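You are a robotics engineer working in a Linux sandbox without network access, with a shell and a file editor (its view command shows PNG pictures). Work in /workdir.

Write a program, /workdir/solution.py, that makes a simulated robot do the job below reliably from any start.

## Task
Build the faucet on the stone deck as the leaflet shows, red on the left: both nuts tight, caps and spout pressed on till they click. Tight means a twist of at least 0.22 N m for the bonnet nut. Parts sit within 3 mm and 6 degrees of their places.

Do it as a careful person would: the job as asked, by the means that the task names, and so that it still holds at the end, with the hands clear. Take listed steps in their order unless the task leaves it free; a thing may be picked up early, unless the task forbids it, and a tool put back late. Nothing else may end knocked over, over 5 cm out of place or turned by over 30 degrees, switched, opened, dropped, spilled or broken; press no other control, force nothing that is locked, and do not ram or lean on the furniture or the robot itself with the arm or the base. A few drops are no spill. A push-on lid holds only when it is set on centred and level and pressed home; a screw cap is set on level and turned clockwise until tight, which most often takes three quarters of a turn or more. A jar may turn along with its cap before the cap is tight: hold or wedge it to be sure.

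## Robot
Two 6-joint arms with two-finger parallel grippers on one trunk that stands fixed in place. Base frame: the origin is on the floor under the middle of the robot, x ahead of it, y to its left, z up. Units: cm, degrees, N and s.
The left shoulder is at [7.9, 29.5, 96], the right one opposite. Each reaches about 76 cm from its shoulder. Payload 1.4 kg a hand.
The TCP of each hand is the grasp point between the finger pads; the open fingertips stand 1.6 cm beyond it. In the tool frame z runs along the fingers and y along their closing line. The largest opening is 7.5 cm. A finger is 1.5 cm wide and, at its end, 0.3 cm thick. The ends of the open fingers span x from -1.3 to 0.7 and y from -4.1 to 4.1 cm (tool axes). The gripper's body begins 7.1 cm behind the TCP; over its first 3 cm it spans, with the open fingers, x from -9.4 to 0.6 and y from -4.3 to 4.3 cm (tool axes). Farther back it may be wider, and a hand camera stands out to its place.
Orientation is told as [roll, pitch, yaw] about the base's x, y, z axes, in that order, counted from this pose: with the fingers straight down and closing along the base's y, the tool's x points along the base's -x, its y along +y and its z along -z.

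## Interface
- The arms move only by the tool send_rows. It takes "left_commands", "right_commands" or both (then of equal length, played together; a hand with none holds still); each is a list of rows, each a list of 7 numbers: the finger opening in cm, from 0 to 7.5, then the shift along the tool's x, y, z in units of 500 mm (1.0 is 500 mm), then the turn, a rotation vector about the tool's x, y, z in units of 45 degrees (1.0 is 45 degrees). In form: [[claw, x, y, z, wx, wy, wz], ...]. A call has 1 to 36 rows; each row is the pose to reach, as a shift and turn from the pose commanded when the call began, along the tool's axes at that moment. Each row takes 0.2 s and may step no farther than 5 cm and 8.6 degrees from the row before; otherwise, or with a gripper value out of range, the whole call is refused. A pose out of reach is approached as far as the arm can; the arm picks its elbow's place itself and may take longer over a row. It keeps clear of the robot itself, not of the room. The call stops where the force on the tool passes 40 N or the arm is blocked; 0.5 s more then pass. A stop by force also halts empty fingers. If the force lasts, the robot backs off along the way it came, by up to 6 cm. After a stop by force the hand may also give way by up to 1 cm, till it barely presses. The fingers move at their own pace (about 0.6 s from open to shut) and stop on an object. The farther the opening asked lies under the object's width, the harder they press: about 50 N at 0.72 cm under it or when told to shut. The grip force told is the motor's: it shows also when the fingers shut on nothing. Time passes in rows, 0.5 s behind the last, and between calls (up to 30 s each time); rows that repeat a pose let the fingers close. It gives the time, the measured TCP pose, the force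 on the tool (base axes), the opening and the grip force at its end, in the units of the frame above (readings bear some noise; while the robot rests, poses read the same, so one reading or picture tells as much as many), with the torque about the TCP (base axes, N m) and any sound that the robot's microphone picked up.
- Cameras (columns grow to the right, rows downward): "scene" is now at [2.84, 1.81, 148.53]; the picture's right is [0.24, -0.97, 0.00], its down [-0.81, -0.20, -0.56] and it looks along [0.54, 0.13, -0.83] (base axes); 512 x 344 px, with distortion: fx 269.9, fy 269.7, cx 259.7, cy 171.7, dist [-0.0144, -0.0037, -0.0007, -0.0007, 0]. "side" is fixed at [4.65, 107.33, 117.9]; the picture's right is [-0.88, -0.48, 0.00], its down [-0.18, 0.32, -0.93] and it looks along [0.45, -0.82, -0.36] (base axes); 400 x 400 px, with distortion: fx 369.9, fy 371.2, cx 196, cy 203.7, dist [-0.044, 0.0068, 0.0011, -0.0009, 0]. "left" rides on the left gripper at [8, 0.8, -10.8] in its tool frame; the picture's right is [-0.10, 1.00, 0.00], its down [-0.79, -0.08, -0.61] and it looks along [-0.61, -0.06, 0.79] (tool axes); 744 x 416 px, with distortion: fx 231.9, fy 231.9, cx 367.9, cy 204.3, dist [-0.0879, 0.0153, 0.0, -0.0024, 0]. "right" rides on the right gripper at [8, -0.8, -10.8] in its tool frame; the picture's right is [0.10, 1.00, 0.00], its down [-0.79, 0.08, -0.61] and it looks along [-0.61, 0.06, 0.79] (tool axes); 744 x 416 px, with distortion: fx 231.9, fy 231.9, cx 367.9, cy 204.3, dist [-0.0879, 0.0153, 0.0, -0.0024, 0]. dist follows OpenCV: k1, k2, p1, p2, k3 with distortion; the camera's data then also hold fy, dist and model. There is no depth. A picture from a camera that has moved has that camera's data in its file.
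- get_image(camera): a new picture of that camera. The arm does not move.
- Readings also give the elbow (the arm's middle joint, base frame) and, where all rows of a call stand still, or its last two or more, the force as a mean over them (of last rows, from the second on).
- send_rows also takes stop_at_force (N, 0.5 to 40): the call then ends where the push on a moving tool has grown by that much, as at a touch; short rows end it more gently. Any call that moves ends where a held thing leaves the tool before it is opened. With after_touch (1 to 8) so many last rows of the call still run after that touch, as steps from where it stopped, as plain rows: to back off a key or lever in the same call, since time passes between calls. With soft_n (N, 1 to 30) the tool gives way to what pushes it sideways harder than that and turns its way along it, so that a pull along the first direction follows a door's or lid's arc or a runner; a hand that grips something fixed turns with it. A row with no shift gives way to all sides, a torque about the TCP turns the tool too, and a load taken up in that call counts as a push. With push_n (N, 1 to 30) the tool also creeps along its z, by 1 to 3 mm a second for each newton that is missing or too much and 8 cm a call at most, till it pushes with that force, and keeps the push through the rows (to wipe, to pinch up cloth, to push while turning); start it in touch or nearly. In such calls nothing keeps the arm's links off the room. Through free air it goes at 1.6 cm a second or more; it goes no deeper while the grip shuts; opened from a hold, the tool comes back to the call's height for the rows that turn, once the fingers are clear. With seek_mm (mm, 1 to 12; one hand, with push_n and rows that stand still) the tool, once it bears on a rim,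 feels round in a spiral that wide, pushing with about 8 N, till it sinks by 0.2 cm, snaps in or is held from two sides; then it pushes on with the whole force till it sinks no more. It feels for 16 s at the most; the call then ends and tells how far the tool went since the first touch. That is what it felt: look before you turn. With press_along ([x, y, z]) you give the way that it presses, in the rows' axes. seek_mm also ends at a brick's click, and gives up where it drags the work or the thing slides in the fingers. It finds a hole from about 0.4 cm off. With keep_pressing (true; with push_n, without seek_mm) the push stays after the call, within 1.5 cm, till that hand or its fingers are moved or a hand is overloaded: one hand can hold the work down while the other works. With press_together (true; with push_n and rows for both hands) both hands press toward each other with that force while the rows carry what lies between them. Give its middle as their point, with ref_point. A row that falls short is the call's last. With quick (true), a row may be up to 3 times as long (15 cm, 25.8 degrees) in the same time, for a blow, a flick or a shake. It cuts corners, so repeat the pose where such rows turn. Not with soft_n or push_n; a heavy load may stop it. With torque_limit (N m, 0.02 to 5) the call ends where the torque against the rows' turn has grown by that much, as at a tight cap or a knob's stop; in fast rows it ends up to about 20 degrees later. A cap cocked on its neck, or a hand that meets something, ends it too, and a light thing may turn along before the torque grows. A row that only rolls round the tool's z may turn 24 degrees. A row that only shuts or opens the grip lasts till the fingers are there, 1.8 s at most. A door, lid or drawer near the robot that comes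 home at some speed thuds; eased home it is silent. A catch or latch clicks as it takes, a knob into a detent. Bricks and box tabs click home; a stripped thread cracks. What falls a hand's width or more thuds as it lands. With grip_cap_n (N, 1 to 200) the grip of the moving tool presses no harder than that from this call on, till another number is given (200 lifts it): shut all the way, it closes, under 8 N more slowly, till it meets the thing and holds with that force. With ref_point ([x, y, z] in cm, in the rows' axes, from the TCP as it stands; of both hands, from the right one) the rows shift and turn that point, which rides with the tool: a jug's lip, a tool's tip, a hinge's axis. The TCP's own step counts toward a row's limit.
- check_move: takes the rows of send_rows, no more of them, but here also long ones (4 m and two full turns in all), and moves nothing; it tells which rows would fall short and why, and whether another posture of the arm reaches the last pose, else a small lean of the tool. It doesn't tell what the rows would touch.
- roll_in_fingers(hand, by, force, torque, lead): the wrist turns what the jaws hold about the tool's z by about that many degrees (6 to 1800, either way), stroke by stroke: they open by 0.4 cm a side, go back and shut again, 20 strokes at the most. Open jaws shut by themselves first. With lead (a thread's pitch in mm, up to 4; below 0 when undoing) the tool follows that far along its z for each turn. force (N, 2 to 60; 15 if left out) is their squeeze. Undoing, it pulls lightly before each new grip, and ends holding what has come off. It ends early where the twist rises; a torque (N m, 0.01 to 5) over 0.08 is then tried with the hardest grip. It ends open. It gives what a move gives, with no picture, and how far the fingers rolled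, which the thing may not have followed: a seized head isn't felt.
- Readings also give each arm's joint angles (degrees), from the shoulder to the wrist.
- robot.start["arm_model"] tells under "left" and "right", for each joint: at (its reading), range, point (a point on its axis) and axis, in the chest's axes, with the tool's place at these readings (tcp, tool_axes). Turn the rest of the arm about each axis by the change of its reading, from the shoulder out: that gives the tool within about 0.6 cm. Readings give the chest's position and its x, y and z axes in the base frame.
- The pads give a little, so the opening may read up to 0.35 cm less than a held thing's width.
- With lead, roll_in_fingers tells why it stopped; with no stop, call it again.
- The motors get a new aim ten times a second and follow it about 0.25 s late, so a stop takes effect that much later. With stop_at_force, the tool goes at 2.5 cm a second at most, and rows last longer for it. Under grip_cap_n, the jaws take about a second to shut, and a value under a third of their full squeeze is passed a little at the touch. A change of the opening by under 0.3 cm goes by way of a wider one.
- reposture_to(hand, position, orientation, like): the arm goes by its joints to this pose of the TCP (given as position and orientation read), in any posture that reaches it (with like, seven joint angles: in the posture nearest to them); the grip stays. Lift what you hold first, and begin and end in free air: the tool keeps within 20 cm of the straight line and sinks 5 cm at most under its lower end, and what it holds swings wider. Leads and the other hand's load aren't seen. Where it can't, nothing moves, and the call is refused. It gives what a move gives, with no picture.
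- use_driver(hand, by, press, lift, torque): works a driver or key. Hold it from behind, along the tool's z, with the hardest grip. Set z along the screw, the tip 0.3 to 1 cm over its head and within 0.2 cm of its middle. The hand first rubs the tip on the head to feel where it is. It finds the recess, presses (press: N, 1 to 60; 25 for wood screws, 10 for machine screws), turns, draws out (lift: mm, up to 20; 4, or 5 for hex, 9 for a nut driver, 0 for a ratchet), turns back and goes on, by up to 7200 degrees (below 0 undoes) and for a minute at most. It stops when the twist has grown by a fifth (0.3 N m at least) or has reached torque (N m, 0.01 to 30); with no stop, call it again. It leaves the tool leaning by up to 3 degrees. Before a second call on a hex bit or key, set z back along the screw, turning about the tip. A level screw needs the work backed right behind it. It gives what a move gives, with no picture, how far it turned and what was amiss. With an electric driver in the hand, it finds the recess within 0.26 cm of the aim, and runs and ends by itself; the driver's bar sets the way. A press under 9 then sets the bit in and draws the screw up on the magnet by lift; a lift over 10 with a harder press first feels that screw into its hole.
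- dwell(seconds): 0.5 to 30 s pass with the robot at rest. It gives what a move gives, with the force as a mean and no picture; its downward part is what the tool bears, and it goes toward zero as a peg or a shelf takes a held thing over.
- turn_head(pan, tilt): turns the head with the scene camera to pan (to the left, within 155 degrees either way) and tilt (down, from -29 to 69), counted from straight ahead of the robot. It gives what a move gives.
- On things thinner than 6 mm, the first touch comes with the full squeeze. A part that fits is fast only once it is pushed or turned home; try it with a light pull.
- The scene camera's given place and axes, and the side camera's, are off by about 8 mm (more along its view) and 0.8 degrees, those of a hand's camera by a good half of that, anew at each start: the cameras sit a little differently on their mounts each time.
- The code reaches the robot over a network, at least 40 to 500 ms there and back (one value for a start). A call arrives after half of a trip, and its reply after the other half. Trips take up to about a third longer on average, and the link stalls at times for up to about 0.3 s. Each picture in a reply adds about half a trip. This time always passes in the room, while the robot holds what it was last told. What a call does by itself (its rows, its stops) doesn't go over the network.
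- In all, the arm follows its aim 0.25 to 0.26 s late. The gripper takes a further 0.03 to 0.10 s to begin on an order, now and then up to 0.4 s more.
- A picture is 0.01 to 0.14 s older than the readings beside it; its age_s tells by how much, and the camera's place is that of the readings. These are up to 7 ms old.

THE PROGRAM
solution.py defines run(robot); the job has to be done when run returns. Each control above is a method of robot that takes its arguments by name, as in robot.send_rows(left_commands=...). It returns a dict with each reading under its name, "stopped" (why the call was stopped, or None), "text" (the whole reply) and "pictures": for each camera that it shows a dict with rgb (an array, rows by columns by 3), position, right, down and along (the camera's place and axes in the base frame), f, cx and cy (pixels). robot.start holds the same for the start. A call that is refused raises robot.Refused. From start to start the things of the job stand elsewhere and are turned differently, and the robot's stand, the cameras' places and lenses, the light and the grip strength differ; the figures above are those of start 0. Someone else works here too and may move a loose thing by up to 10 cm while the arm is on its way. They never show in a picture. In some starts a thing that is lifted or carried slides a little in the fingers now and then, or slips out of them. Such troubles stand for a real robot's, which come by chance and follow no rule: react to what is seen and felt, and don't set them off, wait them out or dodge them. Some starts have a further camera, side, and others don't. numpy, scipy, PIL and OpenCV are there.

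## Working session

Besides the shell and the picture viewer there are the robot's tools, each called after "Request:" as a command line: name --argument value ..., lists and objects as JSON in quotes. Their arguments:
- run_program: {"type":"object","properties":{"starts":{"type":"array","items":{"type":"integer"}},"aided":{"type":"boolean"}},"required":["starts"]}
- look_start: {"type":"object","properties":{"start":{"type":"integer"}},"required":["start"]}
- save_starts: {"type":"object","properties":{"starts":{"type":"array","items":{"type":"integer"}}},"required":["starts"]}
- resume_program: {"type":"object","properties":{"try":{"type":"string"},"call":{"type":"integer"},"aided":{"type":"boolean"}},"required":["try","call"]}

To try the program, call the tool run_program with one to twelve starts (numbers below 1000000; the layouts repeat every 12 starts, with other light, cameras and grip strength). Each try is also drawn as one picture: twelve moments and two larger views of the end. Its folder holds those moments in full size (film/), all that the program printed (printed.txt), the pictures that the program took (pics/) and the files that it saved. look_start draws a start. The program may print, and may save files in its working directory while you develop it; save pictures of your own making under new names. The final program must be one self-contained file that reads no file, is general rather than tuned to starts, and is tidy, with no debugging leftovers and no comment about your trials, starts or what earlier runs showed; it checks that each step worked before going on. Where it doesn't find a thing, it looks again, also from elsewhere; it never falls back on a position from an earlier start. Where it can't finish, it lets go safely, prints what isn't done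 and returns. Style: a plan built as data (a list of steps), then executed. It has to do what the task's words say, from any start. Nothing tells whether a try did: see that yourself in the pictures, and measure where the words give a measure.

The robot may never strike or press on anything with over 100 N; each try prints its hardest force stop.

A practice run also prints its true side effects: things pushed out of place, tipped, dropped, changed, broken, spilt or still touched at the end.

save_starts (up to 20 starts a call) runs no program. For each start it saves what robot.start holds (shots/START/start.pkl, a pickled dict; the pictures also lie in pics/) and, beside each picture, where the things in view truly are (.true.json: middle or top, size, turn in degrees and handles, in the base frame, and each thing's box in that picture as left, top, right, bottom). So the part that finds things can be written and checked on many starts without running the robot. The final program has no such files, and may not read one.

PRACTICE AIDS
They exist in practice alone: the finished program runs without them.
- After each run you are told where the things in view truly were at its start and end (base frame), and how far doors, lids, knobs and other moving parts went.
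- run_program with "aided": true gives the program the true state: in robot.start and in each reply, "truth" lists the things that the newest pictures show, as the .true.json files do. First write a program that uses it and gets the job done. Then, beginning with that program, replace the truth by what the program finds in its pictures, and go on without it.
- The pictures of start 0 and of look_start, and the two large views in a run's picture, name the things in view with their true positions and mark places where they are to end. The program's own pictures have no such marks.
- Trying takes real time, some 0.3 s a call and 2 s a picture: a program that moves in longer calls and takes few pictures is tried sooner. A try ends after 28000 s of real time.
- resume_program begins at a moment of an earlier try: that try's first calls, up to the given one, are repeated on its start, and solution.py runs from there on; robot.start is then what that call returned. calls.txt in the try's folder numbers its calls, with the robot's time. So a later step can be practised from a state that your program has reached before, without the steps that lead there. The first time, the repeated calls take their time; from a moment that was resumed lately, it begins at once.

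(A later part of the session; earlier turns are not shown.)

```bash
cd /workdir && cat src/85_planning.py
```

```text
# ----------------------------------------------------------------------------------------------
# Planning: which arm takes a part in which way, and how the hand gets there.
# ----------------------------------------------------------------------------------------------

LEANS = (12, 22, 30, 36, 41, 45, 49, 52, 56, 60, 65, 71, 78)
SPIN_STEP = 7.5
SPINS = np.arange(0, 360, SPIN_STEP)
SPUN = np.array([upright(0, spin) for spin in SPINS])


@dataclass
class Hold:
    """An arm with its grip, spun about the part's axis. The open hand comes from above, or head on."""
    side: str
    grip: Grip
    spin: float
    head_on: bool = False

    def hand(self, part, back=0.0):
        pose = part @ upright(0, self.spin) @ self.grip.pose
        return shifted(pose, back * self.way(pose))

    def way(self, hand):
        return -hand[:3, 2] if self.head_on else Z

    def clear(self, thing, part):
        """How far back along that way the fingers are clear of the thing, which has the pose part."""
        top = apply(part, thing.kind.shape.skin)[:, 2].max()
        return 1 + (thing.kind.radius + 1 if self.head_on else top - apply(self.hand(part), FINGER_END)[2])


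def grips_for(thing):
    grips = [replace(grip, lean=lean) for grip in thing.kind.grips for lean in LEANS]
    for waist, bite in itertools.product(thing.kind.waists if thing.fallen else (), (0.25, 0.55, 0.9)):
        if waist.width / 6 < bite < waist.width / 1.5:
            grips += [replace(waist, lean=lean, bite=bite, cost=waist.cost + 4 - 2 * bite) for lean in range(-175, 180, 10)]
    return grips


def clearances(obstacles, side, poses, balls):
    """For each pose of the hand and each of its balls: the room to the obstacles, and the height over the bench.
    The last ball also stands for the rest of the arm."""
    poses = np.array(poses)
    points = balls[:, :3] @ poses[:, :3, :3].transpose(0, 2, 1) + poses[:, None, :3, 3]
    room = obstacles.distance(points) - balls[:, 3]
    room[:, -1] = np.minimum(room[:, -1], obstacles.distance(links(side, poses)).min(1) - LINK_RADIUS)
    return room, points[..., 2] - balls[:, 3] - BENCH_Z


class Site:
    """A pose of a part, and what it costs to hold it there and up to rise over it: by side, grip and spin.
    The costs begin as the arms' strain; the want of room is added for those that are examined."""

    def __init__(self, scene, thing, grips, pose, taking, rise=1.5):
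        self.scene, self.thing, self.grips, self.pose, self.taking = scene, thing, grips, pose, taking
        self.floor = scene.floor(apply(pose, Z * thing.kind.height / 2), slab=False) - BENCH_Z
        self.examined = {}
        hands = pose @ SPUN @ np.array([grip.pose for grip in grips])[:, None]
        lowest = (hands[..., 2, :3] @ HAND_CORNERS.T).min(-1) + hands[..., 2, 3] - BENCH_Z
        costs = 0.8 * np.arccos(np.clip(-hands[..., 2, 2], -1, 1)) ** 2 + 4 * abs(hands[..., 2, 1])
        costs[(lowest < self.floor - 0.3) | (abs(hands[..., 2, 1]) > 0.5)] = np.inf
        for row, grip in zip(costs, grips):
            row += taking * grip.cost
            if taking and grip.spins:
                row[~np.isin(SPINS, grip.spins)] = np.inf
        self.costs, fit = np.array([costs, costs]), np.isfinite(costs)
        for table, side in zip(self.costs, SIDES):
            table[fit] += np.maximum(strain(side, hands[fit]), strain(side, frame(Z * rise) @ hands[fit]))

    @cached_property
    def others(self):
        return self.scene.solids([self.thing], lambda other, foot: other.kind.large or norm(foot - self.pose[:3, 3]) < 38)

    @cached_property
    def own(self):
        return self.thing.shape.moved(self.pose)

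    def examine(self, index):
        """The hold at this index, with its cost made final."""
        if index not in self.examined:
            side, grip = SIDES[index[0]], self.grips[index[1]]
            holds = [Hold(side, grip, SPINS[index[2]], head_on) for head_on in (False, True)]
            costs = [self.crowding(holds[0], self.others, grip.width, (grip.width + grip.opening) / 2, grip.opening, brush=0.25)]
            if grip.bite and clearances(self.own, side, [holds[0].hand(self.pose)], hand_balls(side, grip.width))[0].min() < -0.15:
                costs = [np.inf]
            if (self.taking or grip.bite) and np.isfinite(costs[0]):
                costs = [costs[0] + self.crowding(holds[0], self.own, grip.opening),
                         costs[0] + self.crowding(holds[1], self.own + self.others, grip.opening) + 0.3]
            self.costs[index] += min(costs)
            self.examined[index] = holds[np.argmin(costs)]
        return self.examined[index]

    def crowding(self, hold, obstacles, *gaps, brush=0.0):
        """What the want of room costs. As a last resort the hand may brush the obstacles by so much."""
        balls, poses = hand_balls(hold.side, *gaps), np.array([hold.hand(self.pose, back) for back in (0, 1, 2.2, 3.6, 5.2, 7)])
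        room, height = clearances(obstacles, hold.side, poses, balls)
        room, height, tips = room.min(0), height.min(0) - self.floor, balls[:, 2] > -1.5
        rest = min(room[~tips].min(), height[~tips].min())
        clear = shifted(hold.hand(self.pose, hold.clear(self.thing, self.pose) + 2.5), -1.5 * outward(hold.side, self.pose[:3, 3]))
        if room[tips].min() < 0.03 - brush or height[tips].min() < -0.12 or rest < 0.1 - brush:
            return np.inf
        if leeway(solve(hold.side, np.array([*poses, clear]))[0]).min() < 3:
            return np.inf
        return 6 * max(0.8 - room[tips].min(), 0) ** 2 + 2 * max(1.3 - rest, 0) ** 2 + 8 * (min(room[tips].min(), rest) < 0.03)


def cheapest(totals, needs, bound):
    """The cheapest entry of a table of costs whose first axes are side and grip, examining only what it must.
    totals gives a part of the table, needs the sites and indices that an entry rests on."""
    table = totals(...)
    while table.min() < bound:
        entry = np.unravel_index(table.argmin(), table.shape)
        fresh = [(site, index) for site, index in needs(*entry) if index not in site.examined]
        if not fresh:
            return table.min(), entry, [site.examine(index) for site, index in needs(*entry)]
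        fresh[0][0].examine(fresh[0][1])
        table[entry[:2]] = totals(entry[:2])
    return np.inf, None, [None, None]


def best_carry(source, target, misfit, bound=40):
    """The cheapest holds at the two sites with one arm and grip. misfit is the cost by the change of spin."""
    turned = misfit[(np.arange(len(SPINS)) - np.arange(len(SPINS))[:, None]) % len(SPINS)]
    cost, _, holds = cheapest(lambda where: source.costs[where][..., None] + 1.3 * target.costs[where][..., None, :] + turned,
                              lambda side, grip, i, j: [(source, (side, grip, i)), (target, (side, grip, j))], min(bound, 40))
    return cost, *holds


def misfits(kind, swivels=False):
    """What it costs to set a part down turned by each spin from the way it should be."""
    off = abs(wrap(SPINS, kind.period)) if kind.period else 0 * SPINS
    return np.where(off < 1, 0, 5 + off / 40 if swivels else np.inf)


def free_spots(scene, thing):
    """Open places on the slab and on or between the trays, where a part can be put down: the roomiest first."""
    spots = grid(*WORK_AREA, 1.5).reshape(-1, 3)
    corners = [apply(scene.pose(other), (*((SLAB_HALF if other is scene.deck else TRAY_HALF) - 3) * signs, 0))[:2]
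               for other in scene.known([scene.deck, *scene.trays]) for signs in itertools.product((-1, 1), repeat=2)]
    spots = spots[(np.c_[spots[:, :2], np.ones(len(spots))] @ ConvexHull(corners).equations.T).max(1) < 0]
    spots[:, 2] = scene.floor(spots)
    around = scene.floor(spots[:, None] + (thing.kind.radius + 1) * SPUN[::6, :3, 0])
    spots = spots[(around == spots[:, 2:]).all(1)]
    room, chosen = scene.room(spots, scene.solids([thing])) - thing.kind.radius, []
    while room.max(initial=0) > 1.5:
        chosen.append(spots[room.argmax()])
        room[norm(spots - chosen[-1]) < 7] = 0
    return chosen


@dataclass(eq=False)
class Stop:
    """A place on a part's way: where it is let go, and where it is then taken up again."""
    put: Site
    take: Site
    rest: np.ndarray
    cost: float


def stops_for(scene, thing, grips):
    """The ways to put a part down on the bench. A fallen one may also be laid down, or let go tilted."""
    kind, others = thing.kind, scene.solids([thing])
    ways = [(rest, 0) for rest in kind.rests if rest is UPRIGHT or thing.fallen and Thing(kind, rest).lying]
    ways += [(UPRIGHT, tilt) for tilt in kind.tilts if thing.fallen]
    for spot in free_spots(scene, thing):
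        standing = Site(scene, thing, grips, frame(spot), True)
        for rest, tilt in ways:
            level = rest is UPRIGHT and not tilt
            for yaw in np.arange(0, kind.period or 1, 15) if level else np.arange(0, 360, 30):
                pose = upright(spot, yaw) @ frame(R=turn(Y * tilt)) @ rest
                pose[2, 3] += spot[2] - apply(pose, kind.shape.skin)[:, 2].min()
                skin = apply(pose, kind.shape.skin)
                if (scene.floor(skin) == spot[2]).all() and scene.room(skin * (1, 1, 0) + Z * spot[2], others).min() > 1:
                    same = rest is UPRIGHT and not kind.period
                    take = standing if same else Site(scene, thing, grips, upright(spot, yaw) @ rest, True)
                    yield Stop(Site(scene, thing, grips, pose, False), take, rest, 3 if level else 5 + tilt / 20)


@dataclass
class Leg:
    """One carry of a part: to its seat, or else to a stop on the way."""
    cost: float
    take: Hold
    put: Hold
    stop: Stop = None


def plan_leg(scene, thing, pose, seat, rise):
    """The next carry of a part from this pose toward its seat. It makes stops if that is easier, or the only way."""
    def least(site, onward):
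        return (site.costs.min(-1) + onward).min()

    def search(source, depth, bound):
        best = Leg(*best_carry(source, target, misfits(thing.kind, thing.kind is SPOUT), bound))
        hopes = {stop: least(source, arriving[stop]) + to_go[depth - 1][stop] for stop in stops} if depth else {}
        for stop in sorted(hopes, key=hopes.get)[:30]:
            room = min(best.cost, bound) - stop.cost - to_go[depth - 1][stop]
            cost, take, put = best_carry(source, stop.put, misfits(thing.kind), room)
            if take:
                cost += stop.cost + search(stop.take, depth - 1, min(best.cost, bound) - cost - stop.cost).cost
                best = min(best, Leg(cost, take, put, stop), key=lambda leg: leg.cost)
        return best

    grips = grips_for(thing)
    start = Site(scene, thing, grips, pose, True, 1.5 + thing.kind.sunk * thing.on_stand)
    target = Site(scene, thing, grips, seat, False, rise)
    leg = search(start, 0, 40)
    if leg.cost > 9 and examine_best(start):
        stops = list(stops_for(scene, thing, grips))
        arriving = {stop: 1.3 * stop.put.costs.min(-1) + stop.cost for stop in stops}
        onward, to_go = 1.3 * target.costs.min(-1), []
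        for depth in range(1, 4 if thing.fallen else 2):
            to_go.append({stop: least(stop.take, onward) for stop in stops})
            onward = np.min([onward] + [arriving[stop] + to_go[-1][stop] for stop in stops], axis=0)
            if depth == 1 or not leg.take:
                leg = search(start, depth, 40 + 20 * depth)
    if leg.take and not leg.take.grip.bite:
        leg.put = replace(leg.put, head_on=leg.take.head_on)
    return leg if leg.take else None


def examine_best(site, bound=40):
    """The easiest hold at a site, if there is one."""
    return cheapest(lambda where: site.costs[where].copy(), lambda *index: [(site, index)], bound)[2][0]


@dataclass
class Hook:
    """Shut fingertips, turned on edge, that reach into the top of a part and so far past its axis."""
    side: str
    lean: float
    roll: float
    aside: float
    past: float

    def hand(self, top):
        out = outward(self.side, top)
        R = leaning(heading(out) + self.aside, self.lean) @ turn(Z * self.roll)
        return frame(top + self.past * out - R @ FINGER_END, R)


def plan_drag(scene, thing, seat, rise):
    """A hook, and the easiest slide with it that takes a part to where it can be gripped."""
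    def path(slide):
        return np.linspace(0 * Z, slide, math.ceil(norm(slide)) + 1)

    def cost_of(hook, slide):
        start = hook.hand(top)
        poses = np.array([shifted(start, step) for step in (Z * 2, *path(slide)[::2], slide)])
        cost = strain(hook.side, poses).max() + max(hook.lean - 60, 0) / 8 + (90 - abs(hook.roll)) / 30 - 5 * hook.past
        room = np.minimum(*clearances(others, hook.side, poses, hand_balls(hook.side, 0.0))).min() if cost < np.inf else 0
        return cost + 2 * max(1.5 - room, 0) ** 2 if room > 0.1 else np.inf

    def options():
        for end_cost, site, slide in sorted(ends, key=lambda end: end[0]):
            if examine_best(site, 20):
                cost, hook = min(((cost_of(hook, slide), hook) for hook in hooks), key=lambda pair: pair[0])
                if cost < np.inf and plan_leg(scene, thing, site.pose, seat, rise):
                    yield site.costs.min() + norm(slide) / 10 + cost, hook, slide + unit(slide)

    foot, grips = scene.foot(thing), grips_for(thing)
    others = scene.solids([thing], lambda other, place: norm(place - foot) < 45)
    top, least_room = foot + Z * thing.kind.height, min(thing.kind.radius + 0.2, scene.room(foot, others) - 0.1)
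    choices = itertools.product(SIDES, (45, 55, 61, 65, 69, 74), (90, -90, 50, -50), range(-21, 22, 7), (0.4, 0.0))
    hooks = sorted(itertools.starmap(Hook, choices), key=lambda hook: cost_of(hook, 0 * Z))[:60]
    hooks, ends = [hook for hook in hooks if cost_of(hook, 0 * Z) < np.inf], []
    for x, y in itertools.product((*np.arange(-0.5, -3, -0.5), *range(-3, -16, -2)), range(-24, 25, 2)) if hooks else ():
        slide = np.array([x, y, 0.0])
        if norm(slide) > 2 and not np.ptp(scene.floor(foot + path(slide))) and scene.room(foot + path(slide), others).min() > least_room:
            site = Site(scene, thing, grips, frame(foot + slide), True)
            ends.append((site.costs.min() + norm(slide) / 10, site, slide))
    return min(itertools.islice(options(), 8), key=lambda option: option[0], default=(None, None, None))[1:]


def plan_stroke(scene, thing, wanted):
    """A hold on a part that sits on its post, and how much of the wanted turn can be made from it."""
    pose = scene.pose(thing)
    source, swept = (Site(scene, thing, grips_for(thing), pose, taking) for taking in (True, False))
    steps = np.arange(round(min(abs(wanted), 120) / SPIN_STEP) + 1)
    passed = (np.arange(len(SPINS))[:, None] + int(np.sign(wanted)) * steps) % len(SPINS)
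    shortfall = 5 * steps[-1] / (steps + 1e-3) + 2 * (steps < steps[-1])
    _, entry, holds = cheapest(
        lambda where: np.maximum(source.costs[where][..., None], np.maximum.accumulate(swept.costs[where][..., passed], -1)) + shortfall,
        lambda side, grip, i, k: [(source, (side, grip, i))] + [(swept, (side, grip, j)) for j in passed[i, k:0:-1]], 40)
    if entry and (entry[-1] < steps[-1] or abs(wanted) > 120):
        wanted = math.copysign(entry[-1] * SPIN_STEP, wanted)
    return holds[0], wanted


def plan_way(obstacles, side, start, goal, balls):
    """Straight stretches from start to goal that keep clear: as few and as low as will do. None if there are none."""
    def room(poses):
        return np.minimum(*clearances(obstacles, side, poses, balls)).min(1)

    ends, best = room([start, goal]), (-0.8, None)
    q_start, spare_start = solve(side, start)
    for back, by_home, rise in itertools.product((0, 6), (False, True), (None, 0, 3, 6, 10, 15, 21)):
        stops, level = [start @ frame(Z * -back), goal], max(start[2, 3], goal[2, 3]) + (rise or 0)
        if rise is not None:
            stops[1:1] = [within_reach(side, shifted(end, Z * (level - end[2, 3]))) if level > end[2, 3] + 0.5 else None for end in stops]
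        if by_home:
            stops.insert(len(stops) // 2, polar(side, heading(outward(side, (start + goal)[:3, 3] / 2)), 40, level, 25))
        stops = [start] * bool(back) + [stop for stop in stops if stop is not None]
        poses = np.array([pose for a, b in zip(stops, stops[1:]) for pose in line(a, b)])
        q, spare = solve(side, poses)
        if spare.min() > min(0.7, spare_start - 0.04) and leeway(q).min() > min(2, leeway(q_start) - 1):
            rooms, wanted = room(poses), np.minimum(*(end - 0.2 + 0.3 * norm((poses - pose)[:, :2, 3]) for end, pose in zip(ends, (start, goal))))
            if (rooms > np.minimum(wanted, 3.0)).all():
                return stops[1:]
            best = max(best, ((rooms - np.minimum(wanted, 1.8)).min(), stops[1:]), key=lambda option: option[0])
    return best[1]


def plan_watch(obstacles, shunned, side, points):
    """Two poses from which the hand's camera sees these points well, the nearer one last. They also keep off the shunned shape."""
    def is_good(i):
        hidden = (obstacles + (fingers(FULLY_OPEN) + PALM).moved(poses[i])).hides(points, cameras[i, :3, 3])
        return not hidden.any() and np.min(clearances(obstacles + shunned, side, poses[i:i + 1], hand_balls(side, FULLY_OPEN))) > 4

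    bearing = heading(outward(side, points[0]))
    choices = itertools.product(range(-40, 41, 8), range(28, 70, 4), (91, 95, 99), (10, 25, 40, 55), (-30, 0, 30))
    poses = np.array([frame(polar(side, bearing + aside, radius, height, 0)[:3, 3], leaning(bearing + aside + twist, lean))
                      for aside, radius, height, lean, twist in choices])
    poses = poses[strain(side, poses) < 3]
    cameras = poses @ CAMERA_MOUNT[side]
    rays = points - cameras[:, None, :3, 3]
    seen, ranges, nearest = rays @ cameras[:, :3, :3], norm(rays[:, 0]), {}
    shown = (abs(seen[..., :2]) < seen[..., 2:] * (1.1, 0.7)).all((1, 2))
    for i in sorted(np.flatnonzero(shown), key=ranges.item):
        sector = heading(rays[i, 0]) // 10
        if sector not in nearest and is_good(i):
            nearest[sector] = i
    if len(nearest) < 2:
        raise Mishap(f"the {side} hand finds no place to watch from")
    near, far = max(map(list, itertools.combinations(nearest.values(), 2)),
                    key=lambda pair: abs(cross(*rays[pair, 0])[2]) / ranges[pair].prod() ** 2)
    return poses[far], poses[near]
```

```bash
cd /workdir && cat src/80_scene.py
```

```text
# ----------------------------------------------------------------------------------------------
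# The scene: where the things are, and how pictures tell it.
# ----------------------------------------------------------------------------------------------

class Thing:
    """Its pose in the belief is given from its holder: an arm, another thing, or (None) the floor.
    rest is its pose over the floor that it last rested on. Without one, it is as it was laid out."""

    def __init__(self, kind, rest=None):
        self.kind, self.holder = kind, None
        self.rest, self.on_stand = (frame(Z * kind.raised), True) if rest is None else (rest, False)

    @property
    def shape(self):
        return self.kind.shape + self.kind.stand if self.on_stand else self.kind.shape

    @property
    def plain(self):
        """How well it matches a clear picture of it. A dark stand shows better than any part."""
        return 0.8 if self.on_stand and self.kind.has_stand else self.kind.plain

    @property
    def fallen(self):
        return self.rest[2, 2] < 0.9

    @property
    def lying(self):
        return abs(self.rest[2, 2]) < 0.9

    @property
    def fitted(self):
        return isinstance(self.holder, Thing)


@dataclass(eq=False)
class Shot:
    """A view with the arm that took it (None for the head), as that arm then stood."""
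    view: View
    arm: Arm = None
    q: np.ndarray = None
    gap: float = 0.0


def grid(lo, hi, gap):
    """Points all over a rectangle of the bench."""
    return np.stack(np.meshgrid(*(np.arange(a, b, gap) for a, b in zip(lo, hi)), [BENCH_Z]), axis=-1)[:, :, 0]


WORK_AREA = (20, -60), (86, 84)


class Scene:
    def __init__(self):
        self.deck, self.trays, self.rings = Thing(DECK), [Thing(TRAY), Thing(TRAY)], [Thing(RING), Thing(RING)]
        self.parts = [Thing(kind) for kind in PARTS]
        self.things = [self.deck, *self.trays, *self.rings, *self.parts]
        self.belief = Belief([(side, name) for side in SIDES for name in Arm.UNKNOWNS] + ["head", *self.things])
        self.empty_stands, self.last_seen, self.letdowns = {}, {}, []

    def known(self, things=None):
        return [thing for thing in (self.things if things is None else things) if thing in self.belief.poses]

    def base(self, holder):
        if holder is None:
            return self.belief.fixed(np.eye(4))
        return holder.hand() if isinstance(holder, Arm) else self.estimate(holder)

    def estimate(self, thing):
        return self.base(thing.holder) @ self.belief.frame(thing)

    def pose(self, thing):
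        pose = self.belief.poses[thing]
        return pose if thing.holder is None else self.base(thing.holder).pose @ pose

    def foot(self, thing):
        return self.pose(thing)[:3, 3]

    def hand_over(self, thing, holder, noise):
        """From now on the thing moves with this holder."""
        self.belief.assign(thing, self.base(holder).inverse() @ self.estimate(thing), noise)
        thing.holder = holder

    def forget(self, thing):
        self.last_seen[thing] = self.foot(thing)
        thing.holder = None
        del self.belief.poses[thing]

    def give_up(self, thing):
        """The thing is not where it was believed to be."""
        self.letdowns.append((thing.kind, self.pose(thing)))
        self.forget(thing)

    def distrust(self, kind, pose):
        """How often such a thing was sought in vain in this pose."""
        return sum(other is kind and norm((pose - tried)[:3, 3]) < 1 and pose[:3, 2] @ tried[:3, 2] > 0.8
                   for other, tried in self.letdowns)

    def floor(self, points, slab=True):
        """The height of the bench, tray or slab under each point."""
        heights = np.full(np.shape(points)[:-1], BENCH_Z)
        for thing in self.known(self.trays + [self.deck] * slab):
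            half, top = (SLAB_HALF, SLAB_TOP) if thing is self.deck else (TRAY_HALF, TRAY_FLOOR)
            within = (abs(apply(inverse(self.pose(thing)), points)[..., :2]) < half).all(-1)
            heights = np.where(within, BENCH_Z + top, heights)
        return heights

    def room(self, feet, others):
        """How much free space there is round things that stand at these feet."""
        rooms = [np.min([shape.distance(feet + Z * height) for height in (0.3, 2.0, 5.0)], axis=0)
                 for shape in (Shape(others.cones), others)]
        return np.where(feet[..., 2] > BENCH_Z + SLAB_TOP / 2, *rooms)

    def solids(self, without=(), keep=lambda thing, foot: True):
        poses = {thing: self.pose(thing) for thing in self.known() if thing not in without}
        return joined([Shape()] + [thing.kind.stand.moved(pose) for thing, pose in self.empty_stands.items()]
                      + [thing.shape.moved(pose) for thing, pose in poses.items() if keep(thing, pose[:3, 3])])

    def camera(self, shot):
        """The shot's camera as now believed. The view is put there."""
        mount = self.belief.frame((shot.arm.side, "mount") if shot.arm else "head")
        camera = shot.arm.hand(shot.q) @ mount if shot.arm else mount
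        shot.view.pose = camera.pose
        return camera

    def blind(self, shot):
        return (fingers(shot.gap) + PALM).moved(shot.arm.hand(shot.q).pose) if shot.arm else Shape()

    def screens(self, shot, point, without):
        """What may hide a thing at this point from the shot."""
        ray = point - shot.view.eye

        def in_the_way(thing, foot):
            along = np.clip((foot - shot.view.eye) @ ray / (ray @ ray), 0, 1)
            return thing is self.deck or thing.kind is not TRAY and (
                without is self.deck or norm(foot - shot.view.eye - along * ray) < 6 + thing.kind.height)

        other_arm = isinstance(without.holder, Arm) and without.holder is not shot.arm
        return self.blind(shot) + self.solids([without], in_the_way) + (without.holder.shape() if other_arm else Shape())

    def calibrate(self, shot):
        """The fingers' outline tells how the camera sits on the hand."""
        mount, view = self.belief.frame((shot.arm.side, "mount")), shot.view
        view.pose = mount.pose
        H = -mount.about(view.eye)
        before = H @ self.belief.cov @ H.T + spread(0.02, 0.05)
        match = locate(view, fingers(shot.gap), np.eye(4), before, view.eye)
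        if match.score > 0.5:
            self.belief.learn(H, before, step_between(np.eye(4), match.pose, view.eye), match.spread)

    def match(self, shot, thing, estimate, extra=0.0, heeded=FAST_PAINTS):
        """Look for the thing near this estimate. Gives the match and what it would teach the belief."""
        camera, kind = self.camera(shot), thing.kind
        pivot = apply(estimate.pose, Z * kind.height / 2)
        H = estimate.about(pivot) - camera.about(pivot)
        ray = pivot - shot.view.eye
        shift, tilt = ((0.001, 0.001, 0.002), 0.1) if kind is DECK else ((0.002, 0.002, 0.05 if kind is SPOUT else 0.012), 1.0)
        before = H @ self.belief.cov @ H.T + spread(np.array(shift) * norm(ray), tilt, turn_onto(Z, ray)) + extra
        match = locate(shot.view, thing.shape, estimate.pose, before, pivot, self.screens(shot, pivot, thing), heeded)
        return match, (H, before, step_between(estimate.pose, match.pose, pivot), match.spread)

    def observe(self, shot, thing, upset=None, heeded=FAST_PAINTS):
        """Mend the belief from a shot. Tells whether the thing was there, or None if it is out of sight.
        upset is the covariance of a shift that the thing may or may not have made since it was last seen."""
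        match, lesson = self.match(shot, thing, self.estimate(thing), heeded=heeded)
        if match.share < (0.12 if thing is self.deck else 0.25):
            return None
        least = thing.kind.faint * (0.8 if thing.holder else 1.0)
        if upset is not None and match.score < 1.8 * thing.kind.faint:
            self.belief.blur(thing, upset)
            other, other_lesson = self.match(shot, thing, self.estimate(thing))
            if other.score > max(match.score + 0.06, least, 0.8 * thing.kind.plain * thing.kind.large):
                match, lesson = other, other_lesson
            else:
                self.belief.blur(thing, -upset)
        if match.score > least:
            self.belief.learn(*lesson)
        return match.score > least

    def pinch(self, thing, arm, pad):
        """The arm's fingers have shut on the thing at its point pad: that lies midway between them, and its axis along them."""
        self.hand_over(thing, arm, spread((0.07, 0.3, 0.07), 1.5) + spread(0, (0, 0, 3), inverse(arm.hand().pose)[:3, :3]))
        held = self.belief.frame(thing)
        point, axis = apply(held.pose, pad), held.pose[:3, 2]
        H = np.array([held.about(point)[1], cross(axis, Y) @ held.about(point)[3:]])
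        before = H @ self.belief.cov @ H.T + np.diag([0.02, 0.5]) ** 2
        self.belief.learn(H, before, -np.array([point[1], math.degrees(axis[1])]), np.zeros((2, 2)))

    def likeness(self, shot, thing, spots):
        """How much the shot looks like the thing resting at each spot, and at what yaw."""
        self.camera(shot)
        kind, long = thing.kind, thing.kind.large or thing.lying and thing.kind.height > 7
        view, middle = shot.view.halved() if long else shot.view, apply(thing.rest, Z * kind.height / 2)
        near = np.flatnonzero(view.shows(spots + middle) & (norm(spots - view.eye) < (62 if shot.arm else 150)))
        uv = view.project(spots[near] + middle)
        _, tiles = np.unique(uv // (20 if long else 40) @ (1, 1000), return_inverse=True)
        period = 360 if thing.lying else kind.period or 1
        yaws = np.arange(0, period, 5 if kind.large else 10 if long or kind is HANDLE else 30)
        scores = np.zeros((len(spots), len(yaws)), np.float32)
        for inside in (tiles == tile for tile in range(tiles.max(initial=-1) + 1)):
            anchor = spots[near[inside]].mean(0)
            slides = uv[inside] - view.project(anchor + middle)
            reach = np.ceil(abs(slides).max(0)).astype(int) + 1
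            for i, yaw in enumerate(yaws):
                sketch = Sketch(view, thing.shape.moved(upright(anchor, yaw) @ thing.rest))
                if len(sketch.points) < 8 or sketch.share < 0.5:
                    break
                table = cv2.GaussianBlur(sketch.scores(view, np.eye(4), reach), (0, 0), 0.6)
                scores[near[inside], i] = sample(table, (slides + reach)[None])[0]
                if scores[near[inside]].max() < 0.08:
                    break
        return scores.max(1), yaws[scores.argmax(1)]

    def suggestions(self, shots, thing, area, count):
        """The poses on the bench where the shots agree best that the thing rests."""
        kind = thing.kind
        spots = grid(*area, 0.7 if kind.large else 0.3)
        size, spots = spots.shape[:2], spots.reshape(-1, 3)
        spots[:, 2] = self.floor_for(thing, spots)
        scores, yaws = map(np.array, zip(*(self.likeness(shot, thing, spots) for shot in shots)))
        nearby = np.array([cv2.dilate(score.reshape(size), np.ones((5, 5))).ravel() for score in scores])
        agreed, poses = nearby.max(0) * 0.3 + np.sort(nearby, axis=0)[-2:].mean(0) * 0.7, []
        while len(poses) < count and agreed.max() > 0.15:
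            gaps = norm(spots - spots[agreed.argmax()])
            agreed[gaps < kind.radius + 1] = 0
            shot, i = np.unravel_index((scores * (gaps < 1.5)).argmax(), scores.shape)
            flips = [upright(spots[i], yaws[shot, i] + flip) @ thing.rest for flip in (0, 180)]
            if self.is_free(thing, flips[0]):
                poses += flips[:1 + (kind is DECK or thing.lying)]
        return poses

    def floor_for(self, thing, points):
        return BENCH_Z if thing.kind.large else self.floor(points)

    def is_free(self, thing, pose):
        """Whether nothing else is known to be there."""
        if thing.kind is TRAY:
            return all(norm(self.foot(tray) - pose[:3, 3]) > 20 for tray in self.known(self.trays))
        if thing.lying:
            return np.mean(self.solids().distance(apply(pose, thing.shape.skin)) < 0.02) < 0.25
        others = self.solids(keep=lambda other, _: other.kind is not TRAY)
        return self.room((pose @ inverse(thing.rest))[:3, 3], others) > 0.6 * thing.kind.radius

    def resting(self, thing, shift):
        """How unsure the pose of a thing is that was found on the bench."""
        if thing.kind.large:
            return spread((shift, shift, 0.05), (0.15, 0.15, 5))
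        if thing.lying:
            return spread((shift, shift, 0.2), (3, 3, 10))
        return spread((shift, shift, 0.12), (3, 3, 10) if thing.kind is HANDLE else (1, 1, 12))

    def ranges(self, shots, point):
        """The shots that show the point, the nearest first, each with its distance."""
        ranges = {shot: norm(self.camera(shot).pose[:3, 3] - point) for shot in shots}
        return {shot: ranges[shot] for shot in sorted(shots, key=ranges.get) if shot.view.shows(point, 10)}

    def weigh(self, thing, pose, shots):
        """How well the nearest shots bear out that the thing rests about there, and where just."""
        doubt, merits, weights = self.resting(thing, 0.8), [], []
        for shot, distance in self.ranges(shots, apply(pose, Z * thing.kind.height / 2)).items():
            if len(merits) < 3:
                match, _ = self.match(shot, thing, self.belief.fixed(pose), doubt, PAINTS)
                if match.share > 0.4:
                    merits.append(match.score / thing.plain)
                    weights.append(match.share ** 2 / distance ** 3)
                    if merits[-1] > 0.45:
                        pose, doubt = match.pose, match.spread + self.resting(thing, 0.2) * 0.3
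        return np.average(merits, weights=weights) if merits else 0.0, pose

    def guises(self, thing):
        """The thing in each way that it may be resting now."""
        if thing not in self.last_seen:
            return [Thing(thing.kind)]
        return [Thing(thing.kind)] * (thing.on_stand and thing.kind.has_stand) + [Thing(thing.kind, rest) for rest in thing.kind.rests]

    def find(self, things, shots, area=WORK_AREA):
        """Look for things whose places are unknown. Tells whether all were found."""
        missing = {kind: [thing for thing in things if thing.kind is kind and thing not in self.belief.poses]
                   for kind in (thing.kind for thing in things)}
        offers = []
        for kind, alike in missing.items():
            for guise in max(map(self.guises, alike), key=len, default=()):
                count = len(alike) + (10 if guise.lying or kind is HANDLE else 3)
                for pose in self.suggestions(shots[:1] if kind.large else shots, guise, area, count):
                    merit, pose = self.weigh(guise, pose, shots)
                    if merit > (0.45 if guise.fallen else 0.6):
                        offers.append((merit - 0.05 * guise.fallen - 0.2 * self.distrust(kind, pose), guise, pose))
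        for _, guise, pose in sorted(offers, key=lambda offer: -offer[0]):
            if missing[guise.kind] and self.is_free(guise, pose):
                thing = missing[guise.kind].pop(0)
                thing.rest, thing.on_stand = guise.rest, guise.on_stand
                self.settle(thing, pose)
                for shot in shots if guise.kind.large else list(self.ranges(shots, pose[:3, 3]))[:3]:
                    self.observe(shot, thing, heeded=PAINTS)
        return not any(missing.values())

    def settle(self, thing, pose):
        """The thing rests on the floor, in about this pose."""
        under = pose @ inverse(thing.rest)
        spot = under[:3, 3] * (1, 1, 0)
        thing.holder, pose = None, upright(spot + Z * self.floor_for(thing, spot), heading(under[:3, 0])) @ thing.rest
        self.belief.assign(thing, self.belief.fixed(pose), self.resting(thing, 2.0 if thing is self.deck else 0.6))
```

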